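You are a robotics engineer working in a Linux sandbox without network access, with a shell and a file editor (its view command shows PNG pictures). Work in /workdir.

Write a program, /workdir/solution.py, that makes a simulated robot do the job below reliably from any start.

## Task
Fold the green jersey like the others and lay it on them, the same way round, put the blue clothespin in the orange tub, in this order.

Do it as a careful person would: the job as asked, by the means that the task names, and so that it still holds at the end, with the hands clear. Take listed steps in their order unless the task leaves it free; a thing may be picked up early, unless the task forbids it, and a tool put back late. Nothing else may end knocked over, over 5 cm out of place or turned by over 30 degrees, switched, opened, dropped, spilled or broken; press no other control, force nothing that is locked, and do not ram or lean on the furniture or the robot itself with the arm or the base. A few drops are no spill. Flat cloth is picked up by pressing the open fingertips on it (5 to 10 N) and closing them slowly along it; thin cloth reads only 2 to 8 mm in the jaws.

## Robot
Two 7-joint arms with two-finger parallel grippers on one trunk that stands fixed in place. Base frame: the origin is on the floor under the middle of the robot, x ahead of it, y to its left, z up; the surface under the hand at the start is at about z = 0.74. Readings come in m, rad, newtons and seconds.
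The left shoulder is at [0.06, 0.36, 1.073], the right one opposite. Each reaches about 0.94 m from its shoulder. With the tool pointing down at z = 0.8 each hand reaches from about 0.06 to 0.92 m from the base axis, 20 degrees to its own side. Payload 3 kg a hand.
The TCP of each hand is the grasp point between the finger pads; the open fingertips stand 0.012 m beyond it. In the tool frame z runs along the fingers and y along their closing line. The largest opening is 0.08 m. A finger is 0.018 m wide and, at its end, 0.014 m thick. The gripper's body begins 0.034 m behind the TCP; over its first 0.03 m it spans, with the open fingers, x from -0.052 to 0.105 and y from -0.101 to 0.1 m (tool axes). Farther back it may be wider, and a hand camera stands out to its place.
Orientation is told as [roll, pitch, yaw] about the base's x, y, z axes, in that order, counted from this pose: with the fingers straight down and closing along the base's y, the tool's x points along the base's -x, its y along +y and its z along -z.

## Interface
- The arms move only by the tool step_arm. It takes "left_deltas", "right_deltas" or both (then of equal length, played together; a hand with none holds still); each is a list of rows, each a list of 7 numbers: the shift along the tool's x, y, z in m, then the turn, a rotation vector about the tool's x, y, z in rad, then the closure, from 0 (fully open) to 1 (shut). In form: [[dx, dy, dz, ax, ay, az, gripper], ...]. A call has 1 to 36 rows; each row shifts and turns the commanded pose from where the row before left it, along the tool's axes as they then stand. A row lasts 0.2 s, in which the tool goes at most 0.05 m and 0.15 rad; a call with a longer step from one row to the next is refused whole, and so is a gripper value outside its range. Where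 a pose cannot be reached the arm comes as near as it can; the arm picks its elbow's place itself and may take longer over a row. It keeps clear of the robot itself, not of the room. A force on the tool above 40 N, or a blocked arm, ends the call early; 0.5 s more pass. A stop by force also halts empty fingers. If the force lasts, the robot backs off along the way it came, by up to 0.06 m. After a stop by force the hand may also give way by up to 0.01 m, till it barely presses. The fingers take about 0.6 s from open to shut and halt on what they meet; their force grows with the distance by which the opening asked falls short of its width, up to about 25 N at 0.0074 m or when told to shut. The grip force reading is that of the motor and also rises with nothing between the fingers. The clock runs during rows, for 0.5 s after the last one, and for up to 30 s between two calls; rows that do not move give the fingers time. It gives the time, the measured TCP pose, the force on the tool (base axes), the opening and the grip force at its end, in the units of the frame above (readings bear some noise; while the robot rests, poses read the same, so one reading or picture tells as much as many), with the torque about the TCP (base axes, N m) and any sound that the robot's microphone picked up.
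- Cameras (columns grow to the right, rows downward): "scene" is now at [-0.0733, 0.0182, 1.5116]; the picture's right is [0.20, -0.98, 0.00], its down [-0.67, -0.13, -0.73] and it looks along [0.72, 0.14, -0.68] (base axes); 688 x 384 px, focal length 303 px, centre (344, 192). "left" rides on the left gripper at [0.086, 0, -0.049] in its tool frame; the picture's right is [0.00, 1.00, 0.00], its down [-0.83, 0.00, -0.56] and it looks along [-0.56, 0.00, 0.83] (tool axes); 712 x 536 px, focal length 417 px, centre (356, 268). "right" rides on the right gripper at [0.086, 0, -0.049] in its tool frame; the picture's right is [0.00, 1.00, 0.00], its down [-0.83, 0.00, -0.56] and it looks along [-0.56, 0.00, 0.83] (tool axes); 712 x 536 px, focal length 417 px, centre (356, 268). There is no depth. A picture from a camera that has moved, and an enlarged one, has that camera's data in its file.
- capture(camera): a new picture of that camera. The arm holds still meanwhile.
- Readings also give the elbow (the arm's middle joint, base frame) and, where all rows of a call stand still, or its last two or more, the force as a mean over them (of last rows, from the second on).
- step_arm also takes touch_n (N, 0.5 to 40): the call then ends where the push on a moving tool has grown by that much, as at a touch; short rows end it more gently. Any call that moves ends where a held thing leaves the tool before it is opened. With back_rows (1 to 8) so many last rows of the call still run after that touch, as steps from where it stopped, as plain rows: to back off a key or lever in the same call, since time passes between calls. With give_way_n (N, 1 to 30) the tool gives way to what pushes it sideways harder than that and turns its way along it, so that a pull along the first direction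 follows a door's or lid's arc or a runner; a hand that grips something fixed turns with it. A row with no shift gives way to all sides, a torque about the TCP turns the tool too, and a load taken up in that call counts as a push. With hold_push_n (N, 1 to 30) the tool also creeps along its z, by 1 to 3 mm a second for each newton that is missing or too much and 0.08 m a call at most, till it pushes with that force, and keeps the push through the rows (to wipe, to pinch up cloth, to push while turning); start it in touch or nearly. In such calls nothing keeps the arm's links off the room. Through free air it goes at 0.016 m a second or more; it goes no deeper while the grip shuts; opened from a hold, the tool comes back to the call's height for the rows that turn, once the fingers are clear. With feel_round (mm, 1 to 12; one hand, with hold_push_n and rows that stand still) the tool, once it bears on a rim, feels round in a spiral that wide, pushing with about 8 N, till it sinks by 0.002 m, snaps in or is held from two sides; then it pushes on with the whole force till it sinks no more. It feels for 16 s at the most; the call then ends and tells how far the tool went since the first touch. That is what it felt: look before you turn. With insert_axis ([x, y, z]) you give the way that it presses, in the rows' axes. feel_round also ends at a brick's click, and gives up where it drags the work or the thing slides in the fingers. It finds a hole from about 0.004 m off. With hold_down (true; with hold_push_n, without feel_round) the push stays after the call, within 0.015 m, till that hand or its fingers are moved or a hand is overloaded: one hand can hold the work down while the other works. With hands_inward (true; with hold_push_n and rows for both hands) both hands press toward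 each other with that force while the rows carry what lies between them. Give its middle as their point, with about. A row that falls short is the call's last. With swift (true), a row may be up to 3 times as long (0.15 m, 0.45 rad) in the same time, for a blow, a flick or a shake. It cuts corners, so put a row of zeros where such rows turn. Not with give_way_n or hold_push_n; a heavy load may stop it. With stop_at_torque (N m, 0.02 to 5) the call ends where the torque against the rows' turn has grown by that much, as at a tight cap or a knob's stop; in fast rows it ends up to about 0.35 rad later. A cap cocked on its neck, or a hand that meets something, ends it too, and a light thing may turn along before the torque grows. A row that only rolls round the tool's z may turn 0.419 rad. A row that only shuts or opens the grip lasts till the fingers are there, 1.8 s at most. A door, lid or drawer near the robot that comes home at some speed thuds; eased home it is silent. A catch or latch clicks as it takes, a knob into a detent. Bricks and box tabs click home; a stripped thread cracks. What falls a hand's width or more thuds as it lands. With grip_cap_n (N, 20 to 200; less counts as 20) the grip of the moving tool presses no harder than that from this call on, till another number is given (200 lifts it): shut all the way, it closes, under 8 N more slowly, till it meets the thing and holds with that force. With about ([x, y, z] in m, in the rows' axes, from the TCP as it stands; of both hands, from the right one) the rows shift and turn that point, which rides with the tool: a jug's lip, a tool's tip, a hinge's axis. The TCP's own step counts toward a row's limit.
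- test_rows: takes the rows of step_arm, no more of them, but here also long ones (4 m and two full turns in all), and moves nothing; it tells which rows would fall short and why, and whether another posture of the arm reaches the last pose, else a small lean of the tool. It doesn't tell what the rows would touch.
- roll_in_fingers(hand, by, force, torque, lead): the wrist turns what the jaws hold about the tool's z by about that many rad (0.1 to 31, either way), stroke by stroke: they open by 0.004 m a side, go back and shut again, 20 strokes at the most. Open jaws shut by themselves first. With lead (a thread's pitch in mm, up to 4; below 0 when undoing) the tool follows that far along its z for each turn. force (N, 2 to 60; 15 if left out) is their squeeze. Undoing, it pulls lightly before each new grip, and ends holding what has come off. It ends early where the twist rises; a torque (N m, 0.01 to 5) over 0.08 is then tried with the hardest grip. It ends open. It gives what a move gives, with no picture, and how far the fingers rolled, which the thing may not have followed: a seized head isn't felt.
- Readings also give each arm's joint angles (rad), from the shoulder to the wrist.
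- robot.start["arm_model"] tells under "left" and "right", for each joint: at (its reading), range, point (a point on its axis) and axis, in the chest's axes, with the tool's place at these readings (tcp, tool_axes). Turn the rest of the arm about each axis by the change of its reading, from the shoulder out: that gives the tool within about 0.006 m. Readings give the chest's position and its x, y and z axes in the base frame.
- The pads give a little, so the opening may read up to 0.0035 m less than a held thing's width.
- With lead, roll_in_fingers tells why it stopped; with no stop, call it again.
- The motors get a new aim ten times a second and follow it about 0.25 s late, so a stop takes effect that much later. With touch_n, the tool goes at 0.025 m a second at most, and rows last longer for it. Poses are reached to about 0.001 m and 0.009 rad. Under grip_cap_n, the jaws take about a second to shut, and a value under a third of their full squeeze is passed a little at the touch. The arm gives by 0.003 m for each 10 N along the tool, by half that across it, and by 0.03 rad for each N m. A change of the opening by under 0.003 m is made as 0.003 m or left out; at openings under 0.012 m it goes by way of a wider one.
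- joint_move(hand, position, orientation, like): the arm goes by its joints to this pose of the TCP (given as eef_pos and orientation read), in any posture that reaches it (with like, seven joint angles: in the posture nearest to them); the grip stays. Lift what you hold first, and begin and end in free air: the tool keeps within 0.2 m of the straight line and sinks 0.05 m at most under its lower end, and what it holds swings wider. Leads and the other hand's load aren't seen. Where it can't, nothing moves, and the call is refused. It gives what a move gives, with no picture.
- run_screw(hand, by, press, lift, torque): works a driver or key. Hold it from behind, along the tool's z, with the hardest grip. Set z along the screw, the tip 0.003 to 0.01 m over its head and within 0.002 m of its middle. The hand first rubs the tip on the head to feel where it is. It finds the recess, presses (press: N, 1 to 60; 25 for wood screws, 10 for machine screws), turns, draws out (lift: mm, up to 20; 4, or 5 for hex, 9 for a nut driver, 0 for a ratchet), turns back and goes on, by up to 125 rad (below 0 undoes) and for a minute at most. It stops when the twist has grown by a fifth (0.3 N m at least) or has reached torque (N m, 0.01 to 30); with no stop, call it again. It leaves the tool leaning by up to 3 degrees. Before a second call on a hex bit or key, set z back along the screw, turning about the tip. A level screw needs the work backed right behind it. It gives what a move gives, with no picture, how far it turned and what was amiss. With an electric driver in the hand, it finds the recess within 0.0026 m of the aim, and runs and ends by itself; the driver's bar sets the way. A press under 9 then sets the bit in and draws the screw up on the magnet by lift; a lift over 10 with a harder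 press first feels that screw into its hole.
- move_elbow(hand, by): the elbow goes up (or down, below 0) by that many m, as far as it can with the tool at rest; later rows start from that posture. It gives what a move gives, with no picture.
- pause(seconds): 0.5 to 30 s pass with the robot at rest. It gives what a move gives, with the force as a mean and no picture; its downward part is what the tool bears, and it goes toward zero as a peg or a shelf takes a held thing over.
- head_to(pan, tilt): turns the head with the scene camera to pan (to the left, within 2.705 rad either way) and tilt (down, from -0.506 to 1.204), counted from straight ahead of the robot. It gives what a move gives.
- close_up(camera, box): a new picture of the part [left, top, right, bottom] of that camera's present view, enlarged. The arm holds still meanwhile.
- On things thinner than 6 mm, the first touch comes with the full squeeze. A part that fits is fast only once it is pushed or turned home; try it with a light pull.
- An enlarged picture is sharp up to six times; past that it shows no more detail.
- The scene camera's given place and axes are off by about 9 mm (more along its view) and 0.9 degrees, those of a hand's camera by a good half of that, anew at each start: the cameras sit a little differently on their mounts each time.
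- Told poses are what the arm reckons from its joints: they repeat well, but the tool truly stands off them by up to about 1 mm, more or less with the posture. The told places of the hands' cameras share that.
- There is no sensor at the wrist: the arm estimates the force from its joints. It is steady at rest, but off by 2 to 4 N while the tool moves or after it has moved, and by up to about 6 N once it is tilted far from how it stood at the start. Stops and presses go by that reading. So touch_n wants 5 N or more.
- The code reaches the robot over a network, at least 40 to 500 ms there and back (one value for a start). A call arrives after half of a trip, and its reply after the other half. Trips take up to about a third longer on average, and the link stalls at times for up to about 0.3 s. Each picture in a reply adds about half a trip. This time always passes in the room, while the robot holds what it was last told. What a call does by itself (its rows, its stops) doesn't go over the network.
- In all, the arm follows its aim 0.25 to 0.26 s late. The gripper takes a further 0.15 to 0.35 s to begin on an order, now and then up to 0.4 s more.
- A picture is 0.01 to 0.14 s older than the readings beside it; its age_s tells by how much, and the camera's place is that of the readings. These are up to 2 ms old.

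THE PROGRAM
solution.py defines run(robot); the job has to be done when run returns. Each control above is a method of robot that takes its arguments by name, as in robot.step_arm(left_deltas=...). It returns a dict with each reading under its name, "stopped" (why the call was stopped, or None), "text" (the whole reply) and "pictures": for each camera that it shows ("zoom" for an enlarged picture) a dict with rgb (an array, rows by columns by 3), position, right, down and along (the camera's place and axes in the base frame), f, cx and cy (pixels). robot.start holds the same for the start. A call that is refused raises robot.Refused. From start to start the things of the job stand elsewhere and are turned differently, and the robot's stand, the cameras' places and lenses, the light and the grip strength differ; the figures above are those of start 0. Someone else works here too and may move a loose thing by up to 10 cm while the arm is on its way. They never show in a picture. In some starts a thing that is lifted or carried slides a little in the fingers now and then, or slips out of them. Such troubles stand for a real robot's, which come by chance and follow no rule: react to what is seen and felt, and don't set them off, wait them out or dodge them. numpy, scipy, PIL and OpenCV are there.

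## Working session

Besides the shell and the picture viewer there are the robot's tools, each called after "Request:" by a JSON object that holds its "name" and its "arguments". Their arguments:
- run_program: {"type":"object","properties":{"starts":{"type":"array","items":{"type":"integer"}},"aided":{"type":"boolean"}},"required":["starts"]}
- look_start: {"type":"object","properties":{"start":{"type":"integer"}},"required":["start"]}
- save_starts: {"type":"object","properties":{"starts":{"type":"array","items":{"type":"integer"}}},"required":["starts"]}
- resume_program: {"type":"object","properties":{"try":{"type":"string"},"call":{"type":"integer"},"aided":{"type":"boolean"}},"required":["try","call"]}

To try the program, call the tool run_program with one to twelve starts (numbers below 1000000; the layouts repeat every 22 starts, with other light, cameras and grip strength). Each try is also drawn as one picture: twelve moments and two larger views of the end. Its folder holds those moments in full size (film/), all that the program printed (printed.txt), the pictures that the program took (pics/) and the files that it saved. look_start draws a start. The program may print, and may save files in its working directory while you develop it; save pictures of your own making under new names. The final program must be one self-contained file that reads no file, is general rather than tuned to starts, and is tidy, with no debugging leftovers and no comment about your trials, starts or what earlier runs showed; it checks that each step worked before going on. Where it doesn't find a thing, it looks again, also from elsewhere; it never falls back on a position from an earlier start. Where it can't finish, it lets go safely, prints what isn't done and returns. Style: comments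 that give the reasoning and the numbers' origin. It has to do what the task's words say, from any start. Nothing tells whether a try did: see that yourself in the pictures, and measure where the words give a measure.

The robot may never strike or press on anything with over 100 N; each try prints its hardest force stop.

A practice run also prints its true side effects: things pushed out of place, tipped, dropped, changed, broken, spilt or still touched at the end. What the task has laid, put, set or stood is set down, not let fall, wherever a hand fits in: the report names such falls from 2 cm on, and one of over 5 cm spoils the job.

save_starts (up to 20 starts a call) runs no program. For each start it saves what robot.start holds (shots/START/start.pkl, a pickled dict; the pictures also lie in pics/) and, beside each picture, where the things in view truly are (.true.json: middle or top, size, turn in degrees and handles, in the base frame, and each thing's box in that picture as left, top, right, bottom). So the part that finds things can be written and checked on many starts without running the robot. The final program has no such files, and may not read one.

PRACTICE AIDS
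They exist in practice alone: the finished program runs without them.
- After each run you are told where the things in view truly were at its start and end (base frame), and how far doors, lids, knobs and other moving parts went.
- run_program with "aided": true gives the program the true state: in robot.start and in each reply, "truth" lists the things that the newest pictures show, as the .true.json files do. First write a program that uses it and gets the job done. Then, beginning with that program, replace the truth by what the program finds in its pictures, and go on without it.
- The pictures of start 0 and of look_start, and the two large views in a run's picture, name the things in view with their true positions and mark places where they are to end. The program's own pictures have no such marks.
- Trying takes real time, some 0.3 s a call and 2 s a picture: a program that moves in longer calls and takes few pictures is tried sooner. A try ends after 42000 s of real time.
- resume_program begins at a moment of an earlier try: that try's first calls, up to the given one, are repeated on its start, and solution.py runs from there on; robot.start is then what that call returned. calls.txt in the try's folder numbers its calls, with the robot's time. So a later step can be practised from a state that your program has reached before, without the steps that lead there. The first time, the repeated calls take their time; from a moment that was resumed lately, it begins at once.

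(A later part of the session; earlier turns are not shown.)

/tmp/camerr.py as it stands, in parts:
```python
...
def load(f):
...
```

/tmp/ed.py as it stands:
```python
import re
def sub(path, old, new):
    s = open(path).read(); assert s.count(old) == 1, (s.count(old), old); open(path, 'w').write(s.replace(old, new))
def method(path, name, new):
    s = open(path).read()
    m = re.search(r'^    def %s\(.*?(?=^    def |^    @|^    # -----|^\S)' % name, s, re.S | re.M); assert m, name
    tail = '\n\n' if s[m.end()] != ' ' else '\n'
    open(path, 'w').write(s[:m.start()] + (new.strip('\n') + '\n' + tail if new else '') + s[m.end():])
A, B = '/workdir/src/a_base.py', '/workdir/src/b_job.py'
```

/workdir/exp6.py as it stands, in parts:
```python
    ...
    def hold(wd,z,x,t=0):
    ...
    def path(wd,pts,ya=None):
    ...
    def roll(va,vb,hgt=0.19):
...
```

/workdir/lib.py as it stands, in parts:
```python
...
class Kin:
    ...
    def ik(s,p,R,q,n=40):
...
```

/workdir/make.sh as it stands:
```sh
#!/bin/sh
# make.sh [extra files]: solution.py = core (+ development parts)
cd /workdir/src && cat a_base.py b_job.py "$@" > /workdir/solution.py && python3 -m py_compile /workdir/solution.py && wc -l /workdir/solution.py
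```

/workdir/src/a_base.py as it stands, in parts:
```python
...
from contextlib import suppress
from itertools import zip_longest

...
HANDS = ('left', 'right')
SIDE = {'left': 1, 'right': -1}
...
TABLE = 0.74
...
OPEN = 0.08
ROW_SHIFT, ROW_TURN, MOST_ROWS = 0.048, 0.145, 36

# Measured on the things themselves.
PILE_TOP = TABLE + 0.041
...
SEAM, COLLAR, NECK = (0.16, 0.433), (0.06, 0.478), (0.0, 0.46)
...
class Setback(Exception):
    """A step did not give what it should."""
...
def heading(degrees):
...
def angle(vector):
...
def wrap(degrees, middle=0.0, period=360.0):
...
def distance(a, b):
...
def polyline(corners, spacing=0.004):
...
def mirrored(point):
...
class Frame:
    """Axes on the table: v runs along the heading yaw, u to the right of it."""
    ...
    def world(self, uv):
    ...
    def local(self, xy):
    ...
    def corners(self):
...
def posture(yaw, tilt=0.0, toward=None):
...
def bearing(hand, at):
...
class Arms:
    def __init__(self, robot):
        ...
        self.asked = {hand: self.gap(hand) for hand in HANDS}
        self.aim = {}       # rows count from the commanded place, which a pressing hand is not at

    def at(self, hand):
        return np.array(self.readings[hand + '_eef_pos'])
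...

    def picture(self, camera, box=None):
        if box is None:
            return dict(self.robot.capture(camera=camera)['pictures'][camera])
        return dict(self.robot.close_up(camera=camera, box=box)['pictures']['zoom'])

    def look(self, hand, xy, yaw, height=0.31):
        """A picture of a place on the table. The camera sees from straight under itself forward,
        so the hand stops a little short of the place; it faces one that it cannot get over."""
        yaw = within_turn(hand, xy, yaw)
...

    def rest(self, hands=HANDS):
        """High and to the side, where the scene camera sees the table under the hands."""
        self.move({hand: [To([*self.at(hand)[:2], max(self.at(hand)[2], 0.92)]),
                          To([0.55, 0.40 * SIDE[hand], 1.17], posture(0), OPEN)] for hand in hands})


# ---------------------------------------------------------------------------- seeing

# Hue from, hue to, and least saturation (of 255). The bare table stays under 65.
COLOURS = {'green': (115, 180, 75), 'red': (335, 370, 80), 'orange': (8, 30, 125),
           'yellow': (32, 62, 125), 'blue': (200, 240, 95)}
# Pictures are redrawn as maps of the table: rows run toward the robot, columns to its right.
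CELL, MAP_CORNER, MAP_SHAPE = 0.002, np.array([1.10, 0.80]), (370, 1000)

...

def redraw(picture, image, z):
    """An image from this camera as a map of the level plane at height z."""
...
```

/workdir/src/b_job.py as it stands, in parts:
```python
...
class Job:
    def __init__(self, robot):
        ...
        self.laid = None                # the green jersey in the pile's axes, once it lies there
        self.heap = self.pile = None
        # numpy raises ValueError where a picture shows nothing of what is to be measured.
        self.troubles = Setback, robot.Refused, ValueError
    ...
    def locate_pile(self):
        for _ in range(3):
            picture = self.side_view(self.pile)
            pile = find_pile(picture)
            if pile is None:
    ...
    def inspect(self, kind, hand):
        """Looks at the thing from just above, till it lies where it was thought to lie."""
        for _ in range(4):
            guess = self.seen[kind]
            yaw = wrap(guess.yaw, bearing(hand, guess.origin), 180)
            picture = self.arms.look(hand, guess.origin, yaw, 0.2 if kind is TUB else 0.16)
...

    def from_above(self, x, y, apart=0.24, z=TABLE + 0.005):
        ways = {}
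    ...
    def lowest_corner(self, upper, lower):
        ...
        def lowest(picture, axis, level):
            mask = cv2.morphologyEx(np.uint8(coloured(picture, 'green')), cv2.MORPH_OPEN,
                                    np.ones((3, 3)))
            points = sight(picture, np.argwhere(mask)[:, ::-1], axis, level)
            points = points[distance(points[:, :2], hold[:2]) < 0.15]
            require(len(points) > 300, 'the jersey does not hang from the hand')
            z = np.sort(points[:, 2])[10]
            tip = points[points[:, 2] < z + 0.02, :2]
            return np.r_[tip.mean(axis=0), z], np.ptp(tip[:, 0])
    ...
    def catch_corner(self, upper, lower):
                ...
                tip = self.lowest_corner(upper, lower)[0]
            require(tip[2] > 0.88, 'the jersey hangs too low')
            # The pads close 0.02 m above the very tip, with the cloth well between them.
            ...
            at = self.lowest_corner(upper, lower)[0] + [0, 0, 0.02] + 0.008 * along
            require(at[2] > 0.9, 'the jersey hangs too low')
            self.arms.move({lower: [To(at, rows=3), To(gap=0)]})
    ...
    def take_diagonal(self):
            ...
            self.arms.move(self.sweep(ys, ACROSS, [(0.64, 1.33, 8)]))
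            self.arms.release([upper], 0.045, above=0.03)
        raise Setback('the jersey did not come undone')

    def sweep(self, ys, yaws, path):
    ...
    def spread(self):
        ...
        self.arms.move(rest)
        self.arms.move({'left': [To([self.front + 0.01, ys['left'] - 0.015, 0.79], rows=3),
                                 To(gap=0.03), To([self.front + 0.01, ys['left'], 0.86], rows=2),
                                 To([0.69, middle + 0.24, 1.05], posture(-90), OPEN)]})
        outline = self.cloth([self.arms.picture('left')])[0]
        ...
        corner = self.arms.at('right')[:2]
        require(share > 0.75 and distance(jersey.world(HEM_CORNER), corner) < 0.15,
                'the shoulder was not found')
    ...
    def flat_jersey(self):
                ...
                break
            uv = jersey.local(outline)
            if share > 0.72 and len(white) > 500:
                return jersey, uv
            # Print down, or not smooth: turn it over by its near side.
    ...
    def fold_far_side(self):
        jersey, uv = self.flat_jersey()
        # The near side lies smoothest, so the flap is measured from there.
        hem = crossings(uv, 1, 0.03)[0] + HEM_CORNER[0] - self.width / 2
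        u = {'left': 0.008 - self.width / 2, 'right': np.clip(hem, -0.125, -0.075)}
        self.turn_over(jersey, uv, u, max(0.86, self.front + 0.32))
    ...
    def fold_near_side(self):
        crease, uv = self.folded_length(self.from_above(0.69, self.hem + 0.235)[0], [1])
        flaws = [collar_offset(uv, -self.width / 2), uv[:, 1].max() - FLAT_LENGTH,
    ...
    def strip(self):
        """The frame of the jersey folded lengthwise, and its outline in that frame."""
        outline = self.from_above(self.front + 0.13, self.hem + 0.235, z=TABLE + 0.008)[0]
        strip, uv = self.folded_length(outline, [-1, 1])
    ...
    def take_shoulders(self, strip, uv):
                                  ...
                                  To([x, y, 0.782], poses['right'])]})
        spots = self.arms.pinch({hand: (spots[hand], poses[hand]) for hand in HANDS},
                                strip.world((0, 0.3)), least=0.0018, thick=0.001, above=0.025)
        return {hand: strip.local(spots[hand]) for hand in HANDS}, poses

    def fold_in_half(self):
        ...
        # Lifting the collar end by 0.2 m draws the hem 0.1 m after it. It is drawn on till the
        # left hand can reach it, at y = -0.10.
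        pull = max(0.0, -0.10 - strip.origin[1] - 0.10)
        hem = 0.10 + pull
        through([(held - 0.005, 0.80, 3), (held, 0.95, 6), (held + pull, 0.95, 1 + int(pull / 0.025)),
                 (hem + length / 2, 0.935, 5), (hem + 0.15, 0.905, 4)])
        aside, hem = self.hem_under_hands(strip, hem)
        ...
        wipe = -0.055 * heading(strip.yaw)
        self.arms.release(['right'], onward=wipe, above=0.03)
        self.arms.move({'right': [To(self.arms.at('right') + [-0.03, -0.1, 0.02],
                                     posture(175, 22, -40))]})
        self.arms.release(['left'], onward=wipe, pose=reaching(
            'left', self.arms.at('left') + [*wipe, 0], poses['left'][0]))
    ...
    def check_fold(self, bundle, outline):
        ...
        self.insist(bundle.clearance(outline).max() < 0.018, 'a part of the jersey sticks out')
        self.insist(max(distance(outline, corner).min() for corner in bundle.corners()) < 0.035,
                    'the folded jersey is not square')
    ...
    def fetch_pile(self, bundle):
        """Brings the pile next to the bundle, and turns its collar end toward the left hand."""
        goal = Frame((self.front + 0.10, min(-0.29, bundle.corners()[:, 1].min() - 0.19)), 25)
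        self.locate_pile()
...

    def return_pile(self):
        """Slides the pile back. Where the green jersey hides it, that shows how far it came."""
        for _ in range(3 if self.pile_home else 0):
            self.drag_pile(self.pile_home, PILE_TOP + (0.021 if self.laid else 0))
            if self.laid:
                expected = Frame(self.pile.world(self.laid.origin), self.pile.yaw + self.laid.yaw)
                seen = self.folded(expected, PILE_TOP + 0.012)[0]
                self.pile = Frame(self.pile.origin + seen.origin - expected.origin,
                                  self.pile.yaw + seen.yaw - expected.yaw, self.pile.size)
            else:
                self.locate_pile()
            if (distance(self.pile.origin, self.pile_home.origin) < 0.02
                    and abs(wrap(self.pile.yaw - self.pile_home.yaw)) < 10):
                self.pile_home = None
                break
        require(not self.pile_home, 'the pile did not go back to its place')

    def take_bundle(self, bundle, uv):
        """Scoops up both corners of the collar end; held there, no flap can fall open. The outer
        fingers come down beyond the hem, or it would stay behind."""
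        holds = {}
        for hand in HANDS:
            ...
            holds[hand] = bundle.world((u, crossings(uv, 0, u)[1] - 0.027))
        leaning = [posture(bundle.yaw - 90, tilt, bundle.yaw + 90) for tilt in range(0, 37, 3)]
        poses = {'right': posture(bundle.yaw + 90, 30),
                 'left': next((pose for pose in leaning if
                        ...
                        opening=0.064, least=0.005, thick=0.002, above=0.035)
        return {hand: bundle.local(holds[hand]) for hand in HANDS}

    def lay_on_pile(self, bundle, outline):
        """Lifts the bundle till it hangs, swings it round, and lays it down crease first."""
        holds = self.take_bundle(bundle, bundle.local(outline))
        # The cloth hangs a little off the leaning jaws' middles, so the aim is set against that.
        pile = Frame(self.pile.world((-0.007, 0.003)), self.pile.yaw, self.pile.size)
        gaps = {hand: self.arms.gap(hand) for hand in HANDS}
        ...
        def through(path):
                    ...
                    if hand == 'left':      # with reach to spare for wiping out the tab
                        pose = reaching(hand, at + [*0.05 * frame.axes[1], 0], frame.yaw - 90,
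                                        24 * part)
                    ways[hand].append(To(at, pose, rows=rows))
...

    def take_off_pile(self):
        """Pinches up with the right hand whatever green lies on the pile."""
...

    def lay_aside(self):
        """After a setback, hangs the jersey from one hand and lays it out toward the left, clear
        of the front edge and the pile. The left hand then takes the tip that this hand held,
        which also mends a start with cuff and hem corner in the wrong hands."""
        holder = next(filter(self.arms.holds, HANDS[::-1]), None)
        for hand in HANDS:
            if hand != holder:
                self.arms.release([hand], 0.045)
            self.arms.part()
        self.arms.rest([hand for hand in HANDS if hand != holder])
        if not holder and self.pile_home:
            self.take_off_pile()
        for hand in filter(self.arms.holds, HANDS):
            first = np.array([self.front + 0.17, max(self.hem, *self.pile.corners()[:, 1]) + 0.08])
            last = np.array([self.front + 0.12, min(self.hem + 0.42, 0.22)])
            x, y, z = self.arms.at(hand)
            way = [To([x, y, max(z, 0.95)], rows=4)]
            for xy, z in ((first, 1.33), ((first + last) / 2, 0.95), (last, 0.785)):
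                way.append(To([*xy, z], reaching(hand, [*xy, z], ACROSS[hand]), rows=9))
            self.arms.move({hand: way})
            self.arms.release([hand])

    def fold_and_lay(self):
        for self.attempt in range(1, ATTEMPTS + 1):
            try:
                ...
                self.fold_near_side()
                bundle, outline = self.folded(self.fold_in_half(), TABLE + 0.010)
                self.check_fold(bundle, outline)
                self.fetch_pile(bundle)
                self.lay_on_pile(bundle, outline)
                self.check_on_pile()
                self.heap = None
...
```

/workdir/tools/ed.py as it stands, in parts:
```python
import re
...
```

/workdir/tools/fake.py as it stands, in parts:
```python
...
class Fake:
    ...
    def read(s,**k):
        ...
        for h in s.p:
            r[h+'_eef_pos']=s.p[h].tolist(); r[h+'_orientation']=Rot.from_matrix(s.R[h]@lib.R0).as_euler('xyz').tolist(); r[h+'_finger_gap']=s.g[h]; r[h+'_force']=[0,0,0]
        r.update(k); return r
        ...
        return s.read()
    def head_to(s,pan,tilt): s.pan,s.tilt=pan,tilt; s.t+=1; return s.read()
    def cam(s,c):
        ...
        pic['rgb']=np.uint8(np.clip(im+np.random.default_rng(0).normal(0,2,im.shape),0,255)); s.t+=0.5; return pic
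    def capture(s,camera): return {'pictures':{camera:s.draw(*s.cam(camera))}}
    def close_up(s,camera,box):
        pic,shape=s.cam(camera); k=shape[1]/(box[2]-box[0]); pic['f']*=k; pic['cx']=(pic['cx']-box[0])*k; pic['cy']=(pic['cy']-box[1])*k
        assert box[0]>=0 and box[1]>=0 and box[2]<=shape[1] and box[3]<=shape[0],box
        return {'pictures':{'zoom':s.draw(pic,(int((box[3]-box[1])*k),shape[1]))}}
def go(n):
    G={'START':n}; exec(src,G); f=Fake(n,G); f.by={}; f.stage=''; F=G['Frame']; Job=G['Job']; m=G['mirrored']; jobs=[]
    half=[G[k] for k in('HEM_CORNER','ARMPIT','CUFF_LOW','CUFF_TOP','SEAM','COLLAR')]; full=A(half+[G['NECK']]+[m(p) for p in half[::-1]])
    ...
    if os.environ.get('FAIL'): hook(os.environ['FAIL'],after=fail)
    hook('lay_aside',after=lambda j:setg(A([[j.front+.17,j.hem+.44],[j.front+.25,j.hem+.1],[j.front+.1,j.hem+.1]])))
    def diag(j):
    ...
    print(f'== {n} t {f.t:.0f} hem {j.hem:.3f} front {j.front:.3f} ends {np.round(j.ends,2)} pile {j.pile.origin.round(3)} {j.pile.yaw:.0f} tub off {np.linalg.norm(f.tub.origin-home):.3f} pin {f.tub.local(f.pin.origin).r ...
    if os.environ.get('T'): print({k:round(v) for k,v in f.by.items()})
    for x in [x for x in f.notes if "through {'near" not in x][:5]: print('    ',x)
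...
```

```bash
cd /workdir; cat > tools/pics.py <<'E'
import glob,sys; sys.path.insert(0,'/workdir'); import lib
def pics(run, who, hand):
    "all pictures of this hand taken by a caller, with the log line's index"
    L=open(f'/workdir/runs/{run}/log.txt').read().split('\n'); F=sorted(glob.glob(f'/workdir/runs/{run}/pics/*_{hand}.png'), key=lambda f:int(f.split('/')[-1].split('_')[0]))
    C=[(i,l) for i,l in enumerate(L) if f'capture {hand}' in l]
    return [(i,f) for (i,l),f in zip(C,F) if who in l]
E
sed -i "s/^    L=open(f'runs.*/    sys.path.insert(0,'tools'); from pics import pics as PP; i0=PP(name,'fold_near_side','left')[0][0]/; /ns=re.findall/d; /ns=\[(int/d; s/^    pics=\[lib.*/    pics=[lib.load([f for i,f in PP(name,'flat_jersey',h) if i<i0][-1]) for h in HANDS]/" /tmp/col.py; python3 /tmp/col.py 2>&1 | tail -36
```

```text
/tmp/col.py:13: RuntimeWarning: invalid value encountered in cast
  R.append([co,crossings(uv,1,0.03)[0]+.172,crossings(uv,1,0.03)[1]-.172,jersey.local(white.mean(0))[0],fl[0][0],fl[0][2],fl[1][3]]); print(name,round(share,2),round(jersey.yaw,1),np.round(np.array(R[-1])*1000).astype(int).tolist())
019_start308 0.76 93.7 [44, 33, 9, -9223372036854775808, -24, -8, -28]
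019_start309 0.14 126.4 [28, 208, 67, -9223372036854775808, 2, -16, -12]
019_start310 0.0 94.5 [-46, 777, 447, -9223372036854775808, -6, -4, -12]
019_start312 0.07 -40.5 [-24, 31, -306, -9223372036854775808, 10, 3, 6]
019_start314 0.0 89.8 [-46, 747, 509, -9223372036854775808, -14, -1, -10]
019_start315 0.0 198.7 [-44, -11, -348, -9223372036854775808, -10, 10, -6]
019_start318 0.1 145.4 [30, 208, 6, -9223372036854775808, 0, 1, -2]
019_start319 0.06 92.2 [44, 329, 177, -9223372036854775808, 2, -13, 2]
019_start321 0.0 97.4 [-46, 789, 620, -9223372036854775808, -10, 15, -12]
019_start324 0.0 99.8 [-46, 776, 570, -9223372036854775808, 12, 7, 18]
022_start330 0.0 12.1 [-34, 332, 2, -9223372036854775808, 18, 0, 6]
022_start333 0.0 139.3 [-46, 808, 471, -9223372036854775808, 12, -15, 4]
022_start335 0.15 118.9 [44, 224, 107, -9223372036854775808, -18, 16, -20]
022_start337 0.0 115.5 [-46, 379, 74, -9223372036854775808, 14, -2, 10]
022_start340 0.0 114.9 [-46, 718, 379, -9223372036854775808, 8, -7, 4]
022_start341 0.0 180.2 [-46, 254, -58, -9223372036854775808, -6, 6, 0]
022_start342 0.0 145.0 [-46, 351, 123, -9223372036854775808, -2, 13, -2]
022_start343 0.0 59.2 [-46, 460, 121, -9223372036854775808, 4, 2, 6]
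022_start344 0.74 93.2 [44, 46, 2, -9223372036854775808, -18, -13, -12]
022_start347 0.0 34.9 [-46, 506, 167, -9223372036854775808, 16, -8, 6]
022_start348 0.8 89.8 [28, 22, 6, -9223372036854775808, -2, -20, -8]
023_start354 0.0 -35.7 [-46, -117, -450, -9223372036854775808, 14, -14, 16]
023_start357 0.0 60.6 [-46, 703, 365, -9223372036854775808, -20, 21, -28]
023_start362 0.0 158.8 [-46, 681, 350, -9223372036854775808, -4, -1, -6]
023_start365 0.0 -1.9 [-46, 366, 40, -9223372036854775808, -6, 7, -18]
023_start366 0.0 118.0 [-46, 334, 171, -9223372036854775808, 12, 6, 10]
023_start368 0.0 45.1 [-46, 635, 296, -9223372036854775808, -6, 14, -4]
023_start370 0.0 145.6 [-46, 498, 165, -9223372036854775808, -8, 2, 0]
023_start371 0.0 53.6 [-46, 724, 384, -9223372036854775808, -4, 5, 4]
023_start372 0.0 201.3 [44, 326, -10, -9223372036854775808, 20, -1, 16]
mean [-22. 405. 149.  nan  -0.   0.  -2.] sd [ 37. 277. 255.  nan  12.  10.  12.]
[[-0.2   0.01 -0.15   nan  1.   -0.31  0.88]
 [-0.38  0.29  0.2    nan -0.31  1.   -0.2 ]
 [-0.27  0.02 -0.14   nan  0.88 -0.2   1.  ]]
```

```bash
cd /workdir; sed -i 's/zip(C,F)/zip(C,F[1:])/' tools/pics.py; python3 /tmp/col.py 2>&1 | tail -36
```

```text
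019_start308 0.83 90.8 [34, 29, 7, 26, -24, -8, -28]
019_start309 0.94 90.4 [20, -1, -7, 14, 2, -16, -12]
019_start310 0.98 90.4 [18, -3, 1, 13, -6, -4, -12]
019_start312 0.91 88.2 [4, 9, -5, 7, 10, 3, 6]
019_start314 0.8 91.5 [12, 7, -3, 12, -14, -1, -10]
019_start315 0.93 92.3 [28, 9, 8, 15, -10, 10, -6]
019_start318 0.98 92.2 [22, 3, 8, 9, 0, 1, -2]
019_start319 0.95 91.7 [8, -3, 3, 9, 2, -13, 2]
019_start321 0.76 91.1 [20, 4, 8, 12, -10, 15, -12]
019_start324 0.86 92.8 [6, 3, 0, 3, 12, 7, 18]
022_start330 0.95 90.3 [4, 0, 0, 6, 18, 0, 6]
022_start333 0.99 90.6 [10, -8, 6, 9, 12, -15, 4]
022_start335 0.87 89.0 [32, 3, 4, 28, -18, 16, -20]
022_start337 0.76 91.3 [0, -4, 6, 2, 14, -2, 10]
022_start340 0.98 92.8 [14, -6, 8, 6, 8, -7, 4]
022_start341 0.93 89.1 [16, 10, 2, 12, -6, 6, 0]
022_start342 0.92 91.1 [26, 7, 3, 16, -2, 13, -2]
022_start343 0.89 90.6 [12, 7, 7, 5, 4, 2, 6]
022_start344 0.88 90.5 [36, 16, 4, 27, -18, -13, -12]
022_start347 0.99 90.4 [8, -6, 8, 6, 16, -8, 6]
022_start348 0.85 90.3 [24, 14, 4, 20, -2, -20, -8]
023_start354 0.89 90.4 [18, 13, 9, 9, 14, -14, 16]
023_start357 0.77 91.6 [36, 15, 13, 26, -20, 21, -28]
023_start362 0.97 90.4 [22, 7, 7, 14, -4, -1, -6]
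023_start365 0.97 91.0 [22, -1, 7, 14, -6, 7, -18]
023_start366 0.91 92.7 [10, 7, 12, 6, 12, 6, 10]
023_start368 0.89 94.0 [36, 8, 5, 16, -6, 14, -4]
023_start370 0.9 94.9 [14, 0, 4, 3, -8, 2, 0]
023_start371 0.95 90.2 [22, 4, 8, 9, -4, 5, 4]
023_start372 0.94 90.8 [6, -1, 3, 0, 20, -1, 16]
mean [18.  5.  5. 12. -0.  0. -2.] sd [10.  8.  4.  7. 12. 10. 12.]
[[-0.81 -0.57 -0.11 -0.81  1.   -0.31  0.88]
 [ 0.26  0.1   0.23  0.12 -0.31  1.   -0.2 ]
 [-0.75 -0.43 -0.08 -0.84  0.88 -0.2   1.  ]]
```

```bash
cd /workdir; cp -r src src_023; cat > /tmp/e1.py <<'E'
exec(open('/workdir/tools/ed.py').read())
sub(A, "from itertools import zip_longest", "from itertools import permutations, zip_longest")
# ---- camera errors
sub(A, """        self.aim = {}       # rows count from the commanded place, which a pressing hand is not at
""", """        self.aim = {}       # rows count from the commanded place, which a pressing hand is not at
        self.camera_errors = {}
""")
method(A, 'picture', '''
    def picture(self, camera, box=None):
        if box is None:
            picture = self.robot.capture(camera=camera)['pictures'][camera]
        else:
            picture = self.robot.close_up(camera=camera, box=box)['pictures']['zoom']
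        return corrected(picture, self.camera_errors.get(camera, np.zeros(6)))
''')
sub(A, '''def redraw(picture, image, z):''', '''def corrected(picture, error):
    """The picture with its camera shifted (m) and turned (rad) in its own axes."""
    axes = np.array([picture['right'], picture['down'], picture['along']])
    right, down, along = Rotation.from_rotvec(error[3:]).as_matrix().T @ axes
    return dict(picture, position=picture['position'] + error[:3] @ axes,
                right=right, down=down, along=along)


def camera_errors(views, front):
    """The hand cameras' errors with which all views (hand, picture) of the flat jersey agree on
    its outline. They are counted in their usual sizes, from the robot's description."""
    usual = np.array([0.003, 0.003, 0.004, 0.005, 0.005, 0.005])
    edges = [max(cv2.findContours(np.uint8(coloured(picture, 'green')), cv2.RETR_EXTERNAL,
                                  cv2.CHAIN_APPROX_NONE)[0], key=len)[::4, 0] for _, picture in views]

    def errors(x):
        return dict(zip(HANDS, x.reshape(2, 6) * usual))

    def drawn(x):
        return [sight(corrected(picture, errors(x)[hand]), edge, 2, TABLE + 0.004)[:, :2]
                for (hand, picture), edge in zip(views, edges)]

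    def misses(x, pairs):
        # Neighbouring points err alike, so 0.002 m on the outline is weighed as if it were 0.01 m.
        lines = drawn(x)
        return np.concatenate([x] + [np.sum((lines[i][own] - lines[j][other]) * normals, axis=1) / 0.01
                                     for i, own, j, other, normals in pairs])

    x = np.zeros(12)
    for within in (0.025, 0.015, 0.008, 0.005):
        lines, pairs = drawn(x), []
        for i, j in permutations(range(len(views)), 2):
            apart, nearest = cKDTree(lines[j]).query(lines[i])
            own = (apart < within) & (lines[i][:, 0] > front + 0.02)
            along = np.roll(lines[j], 3, axis=0) - np.roll(lines[j], -3, axis=0)
            normals = heading(angle(along[nearest[own]].T) + 90).T
            pairs.append((i, own, j, nearest[own], normals))
        x = least_squares(misses, x, args=(pairs,), max_nfev=4).x
    return errors(x)


def redraw(picture, image, z):''')
method(A, 'rest', '''
    def rest(self, hands=HANDS):
        """High and to the side, where the scene camera sees the table under the hands. An elbow
        that has drifted aside is put back, before it brings the first joint to its end."""
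        places = {hand: [0.55, 0.40 * SIDE[hand], 1.17] for hand in hands}
        self.move({hand: [To([*self.at(hand)[:2], max(self.at(hand)[2], 0.92)]),
                          To(places[hand], posture(0), OPEN)] for hand in hands})
        for hand in hands:
            if abs(self.readings[hand + '_joint angles'][2]) > 0.3:
                with suppress(self.robot.Refused):
                    self.readings = self.robot.joint_move(
                        hand=hand, position=places[hand], orientation=[0, 0, 0], like=ELBOW_UP)
''')
sub(A, "ROW_SHIFT, ROW_TURN, MOST_ROWS = 0.048, 0.145, 36\n", "ROW_SHIFT, ROW_TURN, MOST_ROWS = 0.048, 0.145, 36\nELBOW_UP = [0, -0.2, 0, 2.0, 0, 1.3, 0]  # joint angles of either arm, reaching straight ahead\n")

method(B, 'from_above', '''
    def pictures_from(self, x, y, apart, yaws):
        ways = {}
        for hand in HANDS:
            at = [x, y + apart * SIDE[hand], 1.05]
            ways[hand] = [To(at, reaching(hand, at, yaws[hand]), OPEN)]
        self.arms.move(ways)
        return [self.arms.picture(hand) for hand in HANDS]

    def from_above(self, x, z=TABLE + 0.005):
        return self.cloth(self.pictures_from(x, self.hem + 0.235, 0.24, ACROSS), z)

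    def align_cameras(self):
        """The hand cameras disagree by up to 0.02 m on the table, which would skew the folds. So
        each one looks at the flat jersey from two sides."""
        y = self.hem + 0.235
        pictures = (self.pictures_from(0.69, y, 0.24, ACROSS)
                    + self.pictures_from(self.front + 0.09, y, 0.17, dict.fromkeys(HANDS, 0)))
        self.arms.camera_errors = camera_errors(list(zip(2 * HANDS, pictures)), self.front)
''')
sub(B, """        for _ in range(3):
            outline, white = self.from_above(0.69, self.hem + 0.235)
""", """        for _ in range(4):
            outline, white = self.from_above(0.69)
""")
sub(B, """                break
            uv = jersey.local(outline)
""", """                break
            if not self.arms.camera_errors:
                self.align_cameras()
                continue
            uv = jersey.local(outline)
""")
sub(B, "self.folded_length(self.from_above(0.69, self.hem + 0.235)[0], [1])", "self.folded_length(self.from_above(0.69)[0], [1])")
sub(B, "self.from_above(self.front + 0.13, self.hem + 0.235, z=TABLE + 0.008)[0]", "self.from_above(self.front + 0.13, TABLE + 0.008)[0]")
sub(B, """        # The near side lies smoothest, so the flap is measured from there.
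""", """        # The crease is measured from the collar and from the near side, which lies smoothest. It
        # forms 0.01 m inside the left hand's hold.
""")
sub(B, "u = {'left': 0.008 - self.width / 2, 'right': np.clip(hem, -0.125, -0.075)}",
       "collar = collar_offset(uv, 0.015) + 0.015\n        u = {'left': collar - 0.01 - self.width / 2, 'right': np.clip(hem, -0.125, -0.075)}")
# ---- hanging corner
sub(B, """                                    np.ones((3, 3)))
            points = sight(picture, np.argwhere(mask)[:, ::-1], axis, level)
""", """                                    np.ones((3, 3)))
            labels = cv2.connectedComponents(mask)[1]
            sizes = np.bincount(labels.ravel(), mask.ravel())
            jersey = (sizes > 0.2 * sizes.max())[labels]    # without greenish specks elsewhere
            points = sight(picture, np.argwhere(jersey)[:, ::-1], axis, level)
""")
sub(B, "require(tip[2] > 0.88, 'the jersey hangs too low')", "require(tip[2] > 0.85, 'the jersey hangs too low')")
sub(B, "require(at[2] > 0.9, 'the jersey hangs too low')", "require(at[2] > 0.87, 'the jersey hangs too low')")
sub(B, """            self.arms.release([upper], 0.045, above=0.03)
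""", """            self.arms.release([upper], 0.045, above=0.03)
            self.arms.rest([upper])
""")
# ---- diagonal lay
sub(B, """        self.arms.move({'left': [To([self.front + 0.01, ys['left'] - 0.015, 0.79], rows=3),
                                 To(gap=0.03), To([self.front + 0.01, ys['left'], 0.86], rows=2),
""", """        # The left hand puts its end well onto the table, or its weight would draw the rest off.
        end = [self.front + 0.12, ys['left'] - 0.04]
        self.arms.move({'left': [To([self.front + 0.02, ys['left'] - 0.02, 0.82], rows=2),
                                 To([*end, 0.785], rows=3), To(gap=0.03), To([*end, 0.86], rows=2),
""")
sub(B, "require(share > 0.75 and distance(", "require(share > 0.7 and distance(")
# ---- shoulders
sub(B, """        spots = self.arms.pinch({hand: (spots[hand], poses[hand]) for hand in HANDS},
                                strip.world((0, 0.3)), least=0.0018, thick=0.001, above=0.025)
        return {hand: strip.local(spots[hand]) for hand in HANDS}, poses
""", """        for again in range(3):      # a corner that slips out at the first lift is taken anew
            grips = {hand: (spots[hand] - 0.008 * again * strip.axes[1], poses[hand])
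                     for hand in HANDS if not self.arms.holds(hand)}
            spots.update(self.arms.pinch(grips, strip.world((0, 0.3)), least=0.0018, thick=0.001,
                                         above=0.025))
            with suppress(Setback):
                self.arms.move({hand: [To([*spots[hand] - 0.008 * strip.axes[1], 0.82], rows=4)]
                                for hand in HANDS})
                return {hand: strip.local(spots[hand]) for hand in HANDS}, poses
            self.arms.move({hand: [To([*spots[hand], 0.775], rows=3)] for hand in HANDS})
            if all(map(self.arms.holds, HANDS)):
                break
        raise Setback('the shoulders could not be lifted')
""")
sub(B, """        # left hand can reach it, at y = -0.10.
        pull = max(0.0, -0.10 - strip.origin[1] - 0.10)
        hem = 0.10 + pull
        through([(held - 0.005, 0.80, 3), (held, 0.95, 6), (held + pull, 0.95, 1 + int(pull / 0.025)),
""", """        # left hand reaches its far corner with little lean: to y = -0.10, and farther if the table
        # stands farther off than 0.51 m.
        pull = max(0.0, self.front - 0.61 - strip.origin[1] - 0.10)
        hem = 0.10 + pull
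        through([(held, 0.95, 5), (held + pull, 0.95, 1 + int(pull / 0.025)),
""")
sub(B, """        self.arms.release(['right'], onward=wipe, above=0.03)
        self.arms.move({'right': [To(self.arms.at('right') + [-0.03, -0.1, 0.02],
                                     posture(175, 22, -40))]})
""", """        self.arms.release(['right'], onward=wipe, above=0.008)
        at = self.arms.at('right')
        self.arms.move({'right': [To(at + [-0.035, -0.025, 0.008]),
                                  To(at + [-0.04, -0.11, 0.04], posture(175, 22, -40))]})
""")
# ---- pile
sub(B, "goal = Frame((self.front + 0.10, min(-0.29, bundle.corners()[:, 1].min() - 0.19)), 25)", "goal = Frame((self.front + 0.10, min(-0.25, bundle.corners()[:, 1].min() - 0.19)), 25)")
method(B, 'return_pile', '''
    def return_pile(self):
        """Slides the pile back. Where the green jersey hides it, that shows how far it came."""
        for _ in range(3 if self.pile_home else 0):
            home, pile = self.pile_home, self.pile
            if self.laid:
                # Under the soft jersey the pile lags by 4 % of the way and 12 % of the turn.
                self.drag_pile(Frame(home.origin + 0.04 * (home.origin - pile.origin),
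                                     home.yaw + 0.12 * wrap(home.yaw - pile.yaw)), PILE_TOP + 0.021)
                seen = self.folded(Frame(home.origin, home.yaw + self.laid.yaw), PILE_TOP + 0.012)[0]
                turn = Frame((0, 0), seen.yaw - self.laid.yaw)
                self.pile = Frame(seen.origin - turn.world(self.laid.origin), turn.yaw, pile.size)
            else:
                self.drag_pile(home, PILE_TOP)
                self.locate_pile()
            # The task allows 0.05 m and 30 degrees, and every slide shifts the jersey a little.
            if distance(self.pile.origin, home.origin) < 0.035 and abs(wrap(self.pile.yaw - home.yaw)) < 20:
                self.pile_home = None
                break
        require(not self.pile_home, 'the pile did not go back to its place')
''')
sub(B, "pile = Frame(self.pile.world((-0.007, 0.003)), self.pile.yaw, self.pile.size)", "pile = Frame(self.pile.world((-0.005, 0.006)), self.pile.yaw, self.pile.size)")
sub(B, """        leaning = [posture(bundle.yaw - 90, tilt, bundle.yaw + 90) for tilt in range(0, 37, 3)]
""", """        # Where the left hand has to lean, it also turns, so that its wrist keeps off the right one.
        leaning = [posture(bundle.yaw - 90 - min(1.5 * tilt, 30), tilt,
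                           bundle.yaw + 90 - min(1.5 * tilt, 30)) for tilt in range(0, 37, 3)]
""")
sub(B, """        return {hand: bundle.local(holds[hand]) for hand in HANDS}
""", """        return {hand: bundle.local(holds[hand]) for hand in HANDS}, poses['left'][0]
""")
sub(B, "        holds = self.take_bundle(bundle, bundle.local(outline))\n", "        holds, left_yaw = self.take_bundle(bundle, bundle.local(outline))\n")
sub(B, """                        pose = reaching(hand, at + [*0.05 * frame.axes[1], 0], frame.yaw - 90,
                                        24 * part)""", """                        pose = reaching(hand, at + [*0.05 * frame.axes[1], 0],
                                        left_yaw + part * turn, 24 * part)""")
sub(B, "for corner in bundle.corners()) < 0.035,", "for corner in bundle.corners()) < 0.042,")
# ---- after a setback
method(B, 'take_off_pile', '''
    def take_collar(self):
        """Pinches up the collar end of the folded jersey, on the pile or else on the table."""
        for folded, z in ((self.pile, PILE_TOP), (self.bundle, TABLE)):
            green = places(footprint(self.side_view(folded), 'green', z + 0.005))
            green = green[np.all(abs(folded.local(green)) < folded.size / 2 - 0.025, axis=1)]
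            if len(green) > 100:
                spot = green[np.argmin(distance(green, folded.world((0.05, 0.09))))]
                pose = reaching('right', [*spot, z], bearing('right', spot))
                self.arms.pinch({'right': (spot, pose)}, least=0.001, thick=z - TABLE + 0.003,
                                above=0.08)
                return
''')
method(B, 'lay_aside', '''
    def lay_aside(self):
        """After a setback, hangs the jersey from one hand and lays it out toward the left, clear
        of the front edge and the pile. The left hand then takes the tip that this hand held,
        which also mends a start with cuff and hem corner in the wrong hands."""
        holder = next(filter(self.arms.holds, HANDS), None)
        free = [hand for hand in HANDS if hand != holder]
        self.arms.move({hand: [To(gap=0.045)] for hand in free})
        self.arms.part()
        self.arms.rest(free)
        if self.bundle and not holder:
            self.take_collar()
        self.bundle = None
        for hand in filter(self.arms.holds, HANDS):
            beside = max(self.hem, *self.pile.corners()[:, 1]) + 0.08
            first = np.array([self.front + 0.15, max(beside, -0.08) if hand == 'left' else beside])
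            last = np.array([self.front + 0.12, min(self.hem + 0.42, 0.22)])
            x, y, z = self.arms.at(hand)
            way = [To([x, y, max(z, 0.95)], rows=4)]
            for xy, z in ((first, 1.33), ((first + last) / 2, 0.95), (last, 0.785)):
                way.append(To([*xy, z], reaching(hand, [*xy, z], ACROSS[hand]), rows=9))
            self.arms.move({hand: way})
            self.arms.release([hand])
''')
sub(B, """                bundle, outline = self.folded(self.fold_in_half(), TABLE + 0.010)
                self.check_fold(bundle, outline)
                self.fetch_pile(bundle)
                self.lay_on_pile(bundle, outline)
""", """                self.bundle, outline = self.folded(self.fold_in_half(), TABLE + 0.010)
                self.check_fold(self.bundle, outline)
                self.fetch_pile(self.bundle)
                self.lay_on_pile(self.bundle, outline)
""")
sub(B, "        self.heap = self.pile = None\n", "        self.heap = self.pile = self.bundle = None\n")
# ---- stand-in robot
F='/workdir/tools/fake.py'
sub(F, "r[h+'_force']=[0,0,0]", "r[h+'_force']=[0,0,0]; r[h+'_joint angles']=s.q[h].tolist()")
sub(F, "    def head_to(s,pan,tilt)", """    def joint_move(s,hand,position,orientation,like):
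        s.q[hand]=s.kin[hand].ik(s.p[hand],s.R[hand],like,60)[0]; return s.read()
    def head_to(s,pan,tilt)""")
sub(F, "    def capture(s,camera): return {'pictures':{camera:s.draw(*s.cam(camera))}}", """    def capture(s,camera):
        pic,shape=s.cam(camera)
        if camera!='scene' and os.environ.get('ERR'):
            e=np.random.default_rng(s.G['START']*2+(camera=='left')).normal(size=6)*[.003,.003,.004,.005,.005,.005]
            pic['rgb']=s.draw(s.G['corrected'](pic,e),shape)['rgb']; s.__dict__.setdefault('err',{})[camera]=e
            return {'pictures':{camera:pic}}
        return {'pictures':{camera:s.draw(pic,shape)}}""")
sub(F, "    if os.environ.get('T'):", """    if os.environ.get('ERR'):
        for h in f.err: print(h,(f.err[h]*1000).round(1),(j.arms.camera_errors[h]*1000).round(1))
    if os.environ.get('T'):""")
E
python3 /tmp/e1.py && ./make.sh && time ERR=1 python3 tools/fake.py 0 13 14 20 | grep -v parked | cut -c1-220 | head -40
```

```text
1555 /workdir/solution.py
== 0 t 316 hem -0.097 front 0.507 ends [-0.59  0.69] pile [ 0.794 -0.264] 21 tub off 0.010 pin [-0.011 -0.002]
right [ 0.4 -0.4  2.6  0.5 -2.7  1.8] [ 0.2 -0.6  3.   1.  -2.5  2.3]
left [ 1.   2.5  1.3 -6.5  4.5  2.2] [ 2.3  3.1  0.5 -4.   1.7  2.4]
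== 13 t 393 hem -0.340 front 0.505 ends [-1.1   0.19] pile [ 0.849 -0.757] -37 tub off 0.011 pin [-0.011  0.002]
right [-5.8 -9.1  4.6  7.8  6.6 -2.1] [-3.8 -7.9  4.1 10.7  3.1 -1.4]
left [ 3.8  2.3  3.9 -5.4  4.3 -0.8] [ 4.2  4.2  2.6 -0.1  3.6 -2.4]
== 14 t 311 hem -0.240 front 0.556 ends [-0.84  0.43] pile [ 0.791 -0.615] -12 tub off 0.001 pin [-0.011  0.002]
right [-3.6  0.4 -0.9 -2.6  1.5  4.6] [-2.8  0.6 -0.3 -1.6  0.4  4.5]
left [-1.2  0.1 -0.7 -0.8  0.3 -1.1] [-0.4 -0.2 -0.6 -0.1 -1.3 -1.8]
== 20 t 335 hem -0.321 front 0.553 ends [-0.94  0.34] pile [ 0.794 -0.706] -18 tub off 0.005 pin [-0.011 -0.002]
right [-3.4 -3.2 -3.   3.8 -5.2 -5.1] [-3.2 -3.  -2.7  5.5 -5.7 -4.4]
left [-3.7  0.8 -0.   2.5 -6.6  5.5] [-3.2  0.2  0.2  2.7 -7.9  5.9]
real	0m13.977s
user	0m25.832s
sys	0m0.291s
```

```bash
cd /workdir; cat > /tmp/sp.py <<'E'
import numpy as np,cv2,sys
sys.path.insert(0,'tools'); from pics import pics; import lib
G={}; exec(open('src/a_base.py').read(),G); globals().update({k:v for k,v in G.items() if k[0]!='_'})
from mont import mont
ims=[]
for run in ('023_start352','023_start358','023_start366','023_start371'):
  for i,f in pics(run,'lowest_corner','left')[:6]:
    p=lib.load(f); mask=cv2.morphologyEx(np.uint8(coloured(p,'green')),cv2.MORPH_OPEN,np.ones((3,3)))
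    labels=cv2.connectedComponents(mask)[1]; sizes=np.bincount(labels.ravel(),mask.ravel()); j=(sizes>0.2*sizes.max())[labels]
    out=[]
    for m in (mask,j):
        P=sight(p,np.argwhere(m)[:,::-1],1,-0.04); P=P[distance(P[:,:2],[0.66,-0.04])<0.15]; out.append(round(np.sort(P[:,2])[10],3) if len(P)>10 else None)
    print(f[14:],np.sort(sizes)[::-1][:4].astype(int),out)
    if out[0]!=out[1] and len(ims)<6: im=p['rgb'][...,::-1].copy(); im[(mask>0)&~j]=(0,0,255); ims.append(im)
mont(ims,3,'view/a.png',0.7)
E
python3 /tmp/sp.py
```

```text
023_start352/pics/102_left.png [56627     0] [np.float64(0.945), np.float64(0.945)]
023_start352/pics/106_left.png [59152     0] [np.float64(0.936), np.float64(0.936)]
023_start352/pics/110_left.png [67941    16    12     0] [np.float64(0.877), np.float64(0.957)]
023_start352/pics/117_left.png [19153  7168  1226   334] [np.float64(0.88), np.float64(0.931)]
023_start352/pics/152_left.png [59796    23    14     0] [np.float64(0.93), np.float64(0.93)]
023_start352/pics/156_left.png [61759     9     0] [np.float64(0.925), np.float64(0.926)]
023_start358/pics/101_left.png [49984    25    22    19] [np.float64(0.951), np.float64(0.952)]
023_start358/pics/105_left.png [56785    20    18     0] [np.float64(0.935), np.float64(0.935)]
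023_start358/pics/109_left.png [56000  1707   361    72] [np.float64(0.906), np.float64(0.939)]
023_start358/pics/116_left.png [56092    51     0] [np.float64(0.888), np.float64(0.923)]
023_start358/pics/120_left.png [47758    56    48     0] [np.float64(0.861), np.float64(0.913)]
023_start358/pics/151_left.png [63900    22    19     0] [np.float64(0.955), np.float64(0.961)]
023_start366/pics/233_left.png [42715     0] [np.float64(0.953), np.float64(0.953)]
023_start366/pics/237_left.png [49654     9     0] [np.float64(0.938), np.float64(0.938)]
023_start366/pics/241_left.png [67794    19     9     0] [np.float64(0.913), np.float64(0.954)]
023_start366/pics/247_left.png [52785   265    22     9] [np.float64(0.9), np.float64(0.94)]
023_start366/pics/251_left.png [33189  7873   312   106] [np.float64(0.877), np.float64(0.94)]
023_start366/pics/287_left.png [53321     0] [np.float64(0.94), np.float64(0.94)]
023_start371/pics/143_left.png [47191    12     0] [np.float64(0.952), np.float64(0.956)]
023_start371/pics/147_left.png [39886   114    15     9] [np.float64(0.95), np.float64(0.95)]
023_start371/pics/151_left.png [45809  1077    60    35] [np.float64(0.916), np.float64(0.948)]
023_start371/pics/157_left.png [63492    23     9     9] [np.float64(0.894), np.float64(0.945)]
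023_start371/pics/161_left.png [38155    20    12     0] [np.float64(0.867), np.float64(0.934)]
023_start371/pics/207_left.png [43834    22    12     0] [np.float64(0.952), np.float64(1.022)]
```

View /workdir/view/a.png

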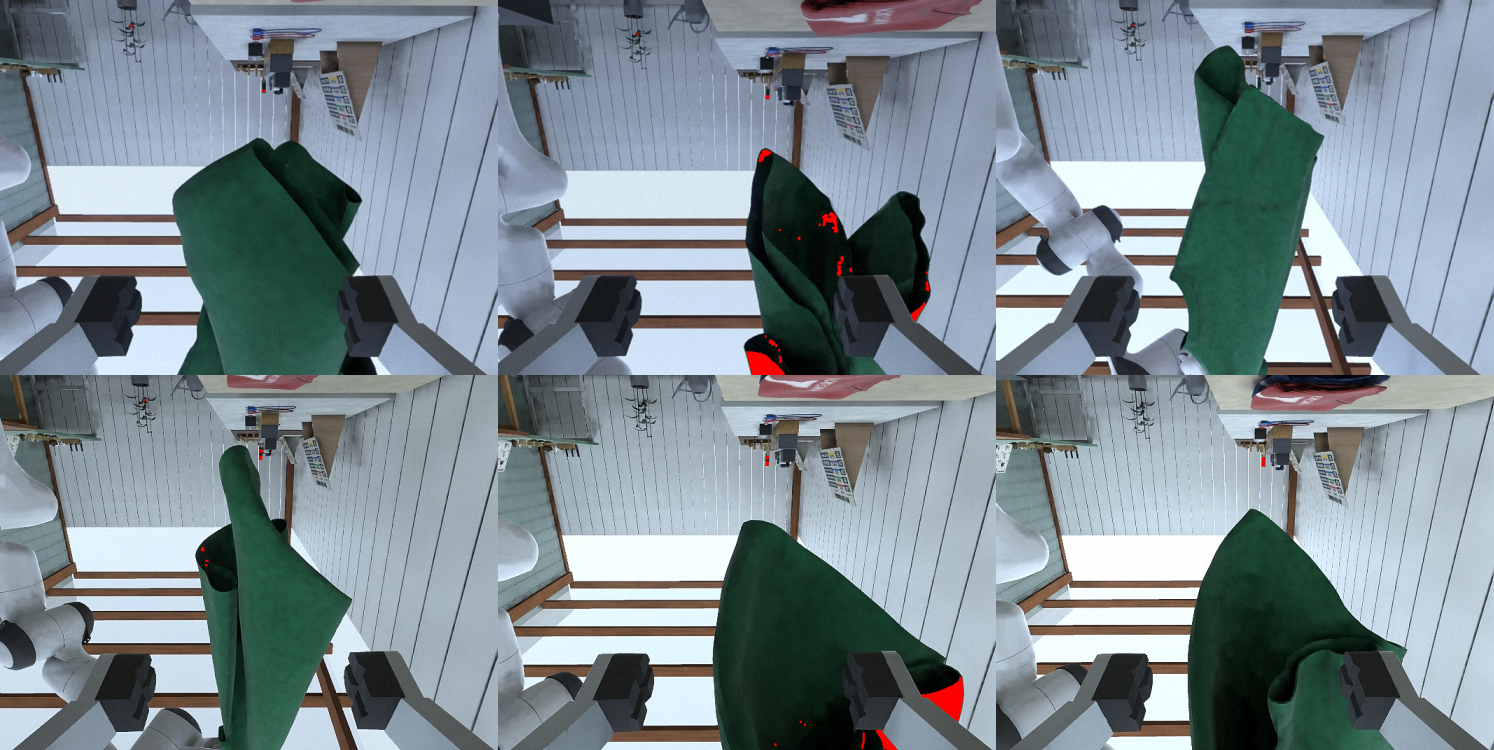

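```bash
cd /workdir; cat > /tmp/e2.py <<'E'
exec(open('/workdir/tools/ed.py').read())
sub(B, """            labels = cv2.connectedComponents(mask)[1]
            sizes = np.bincount(labels.ravel(), mask.ravel())
            jersey = (sizes > 0.2 * sizes.max())[labels]    # without greenish specks elsewhere
            points = sight(picture, np.argwhere(jersey)[:, ::-1], axis, level)
""", """            # Deep shade splits the jersey's patch, and the room has greenish specks of its own.
            labels = cv2.connectedComponents(cv2.dilate(mask, np.ones((15, 15))))[1]
            sizes = np.bincount(labels.ravel(), mask.ravel())
            jersey = mask & (sizes > 0.2 * sizes.max())[labels]
            points = sight(picture, np.argwhere(jersey)[:, ::-1], axis, level)
""")
E
python3 /tmp/e2.py
cat > src/p_arms.py <<'E'

UP = 0.07
def run(robot):
    spy = Spy(robot); J = Job(spy); A = J.arms
    rows, at = A.rows, A.at
    def lifted(ways):
        A.at = at
        r, now = rows({h: [w if w.at is None else w._replace(at=np.add(w.at, [0, 0, UP])) for w in W] for h, W in ways.items()})
        A.at = low
        for g in now.values(): g[2] -= UP
        return r, now
    low = lambda h: at(h) - [0, 0, UP]
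    A.rows, A.at = lifted, low
    A.holds = lambda h: A.asked[h] == 0
    A.gap = lambda h: max(0.006, A.readings[h + '_finger_gap'])
    jm = spy.joint_move
    spy.joint_move = lambda **k: jm(**dict(k, position=list(np.add(k['position'], [0, 0, UP]))))
    front, hem, width, wander, yaw = CASES[CASE[START]]
    log('CASE', front, hem, width, wander, yaw)
    J.front, J.hem, J.width, J.attempt = front, hem, width, 1
    J.pile = Frame((0.79, -0.6), -10, np.array([0.205, 0.23]))
    A.rest(); A.picture = lambda *a: None
    st = Frame((front + 0.012 + 0.103, hem), 90); w = width / 2
    O = polyline([[w, 0], [w, .46], COLLAR, NECK, mirrored(COLLAR), [-w, .46], [-w, 0], [w, 0]], 0.002)
    J.cloth = lambda *a: (st.world(O), None)
    J.hem_under_hands = lambda s, e: (wander, e)
    J.locate_pile = lambda: J.side_view(J.pile)
    A.press = lambda h, f: A.at(h)[2]
    for step in range(2):
        try:
            if step == 0:
                y = max(hem + 0.1, front - 0.61) + 0.118
                b = Frame((st.origin[0] + wander * 0.7, y), -90 + yaw, np.array([width + 0.005, 0.235]))
                J.fold_in_half()
            else:
                J.side_view(b); J.fetch_pile(b)
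                J.lay_on_pile(b, polyline([*b.corners(), b.corners()[0]], 0.002))
        except Setback:
            with suppress(Setback): A.move({h: [To(gap=0.04)] for h in HANDS}); A.part(); A.rest()
CASES = [(0.56, -0.24, 0.2, 0, 0), (0.56, -0.32, 0.2, 0.03, 0), (0.56, -0.32, 0.19, 0.03, -5), (0.57, -0.32, 0.2, 0.02, 5), (0.56, -0.32, 0.225, 0.03, 0), (0.56, -0.24, 0.19, -0.015, 0),
         (0.51, -0.24, 0.19, 0, 0), (0.51, -0.34, 0.19, 0.03, -5), (0.51, -0.12, 0.19, 0.03, 0), (0.51, -0.24, 0.225, 0.03, 5), (0.50, -0.24, 0.18, 0, 0), (0.56, -0.24, 0.18, 0.0, -8)]
CASE = {13 + 22 * i: i for i in range(12)}
E
./make.sh c_dev.py p_arms.py; python3 -c "print([13+22*i for i in range(12)])"
```

```text
1663 /workdir/solution.py
[13, 35, 57, 79, 101, 123, 145, 167, 189, 211, 233, 255]
```

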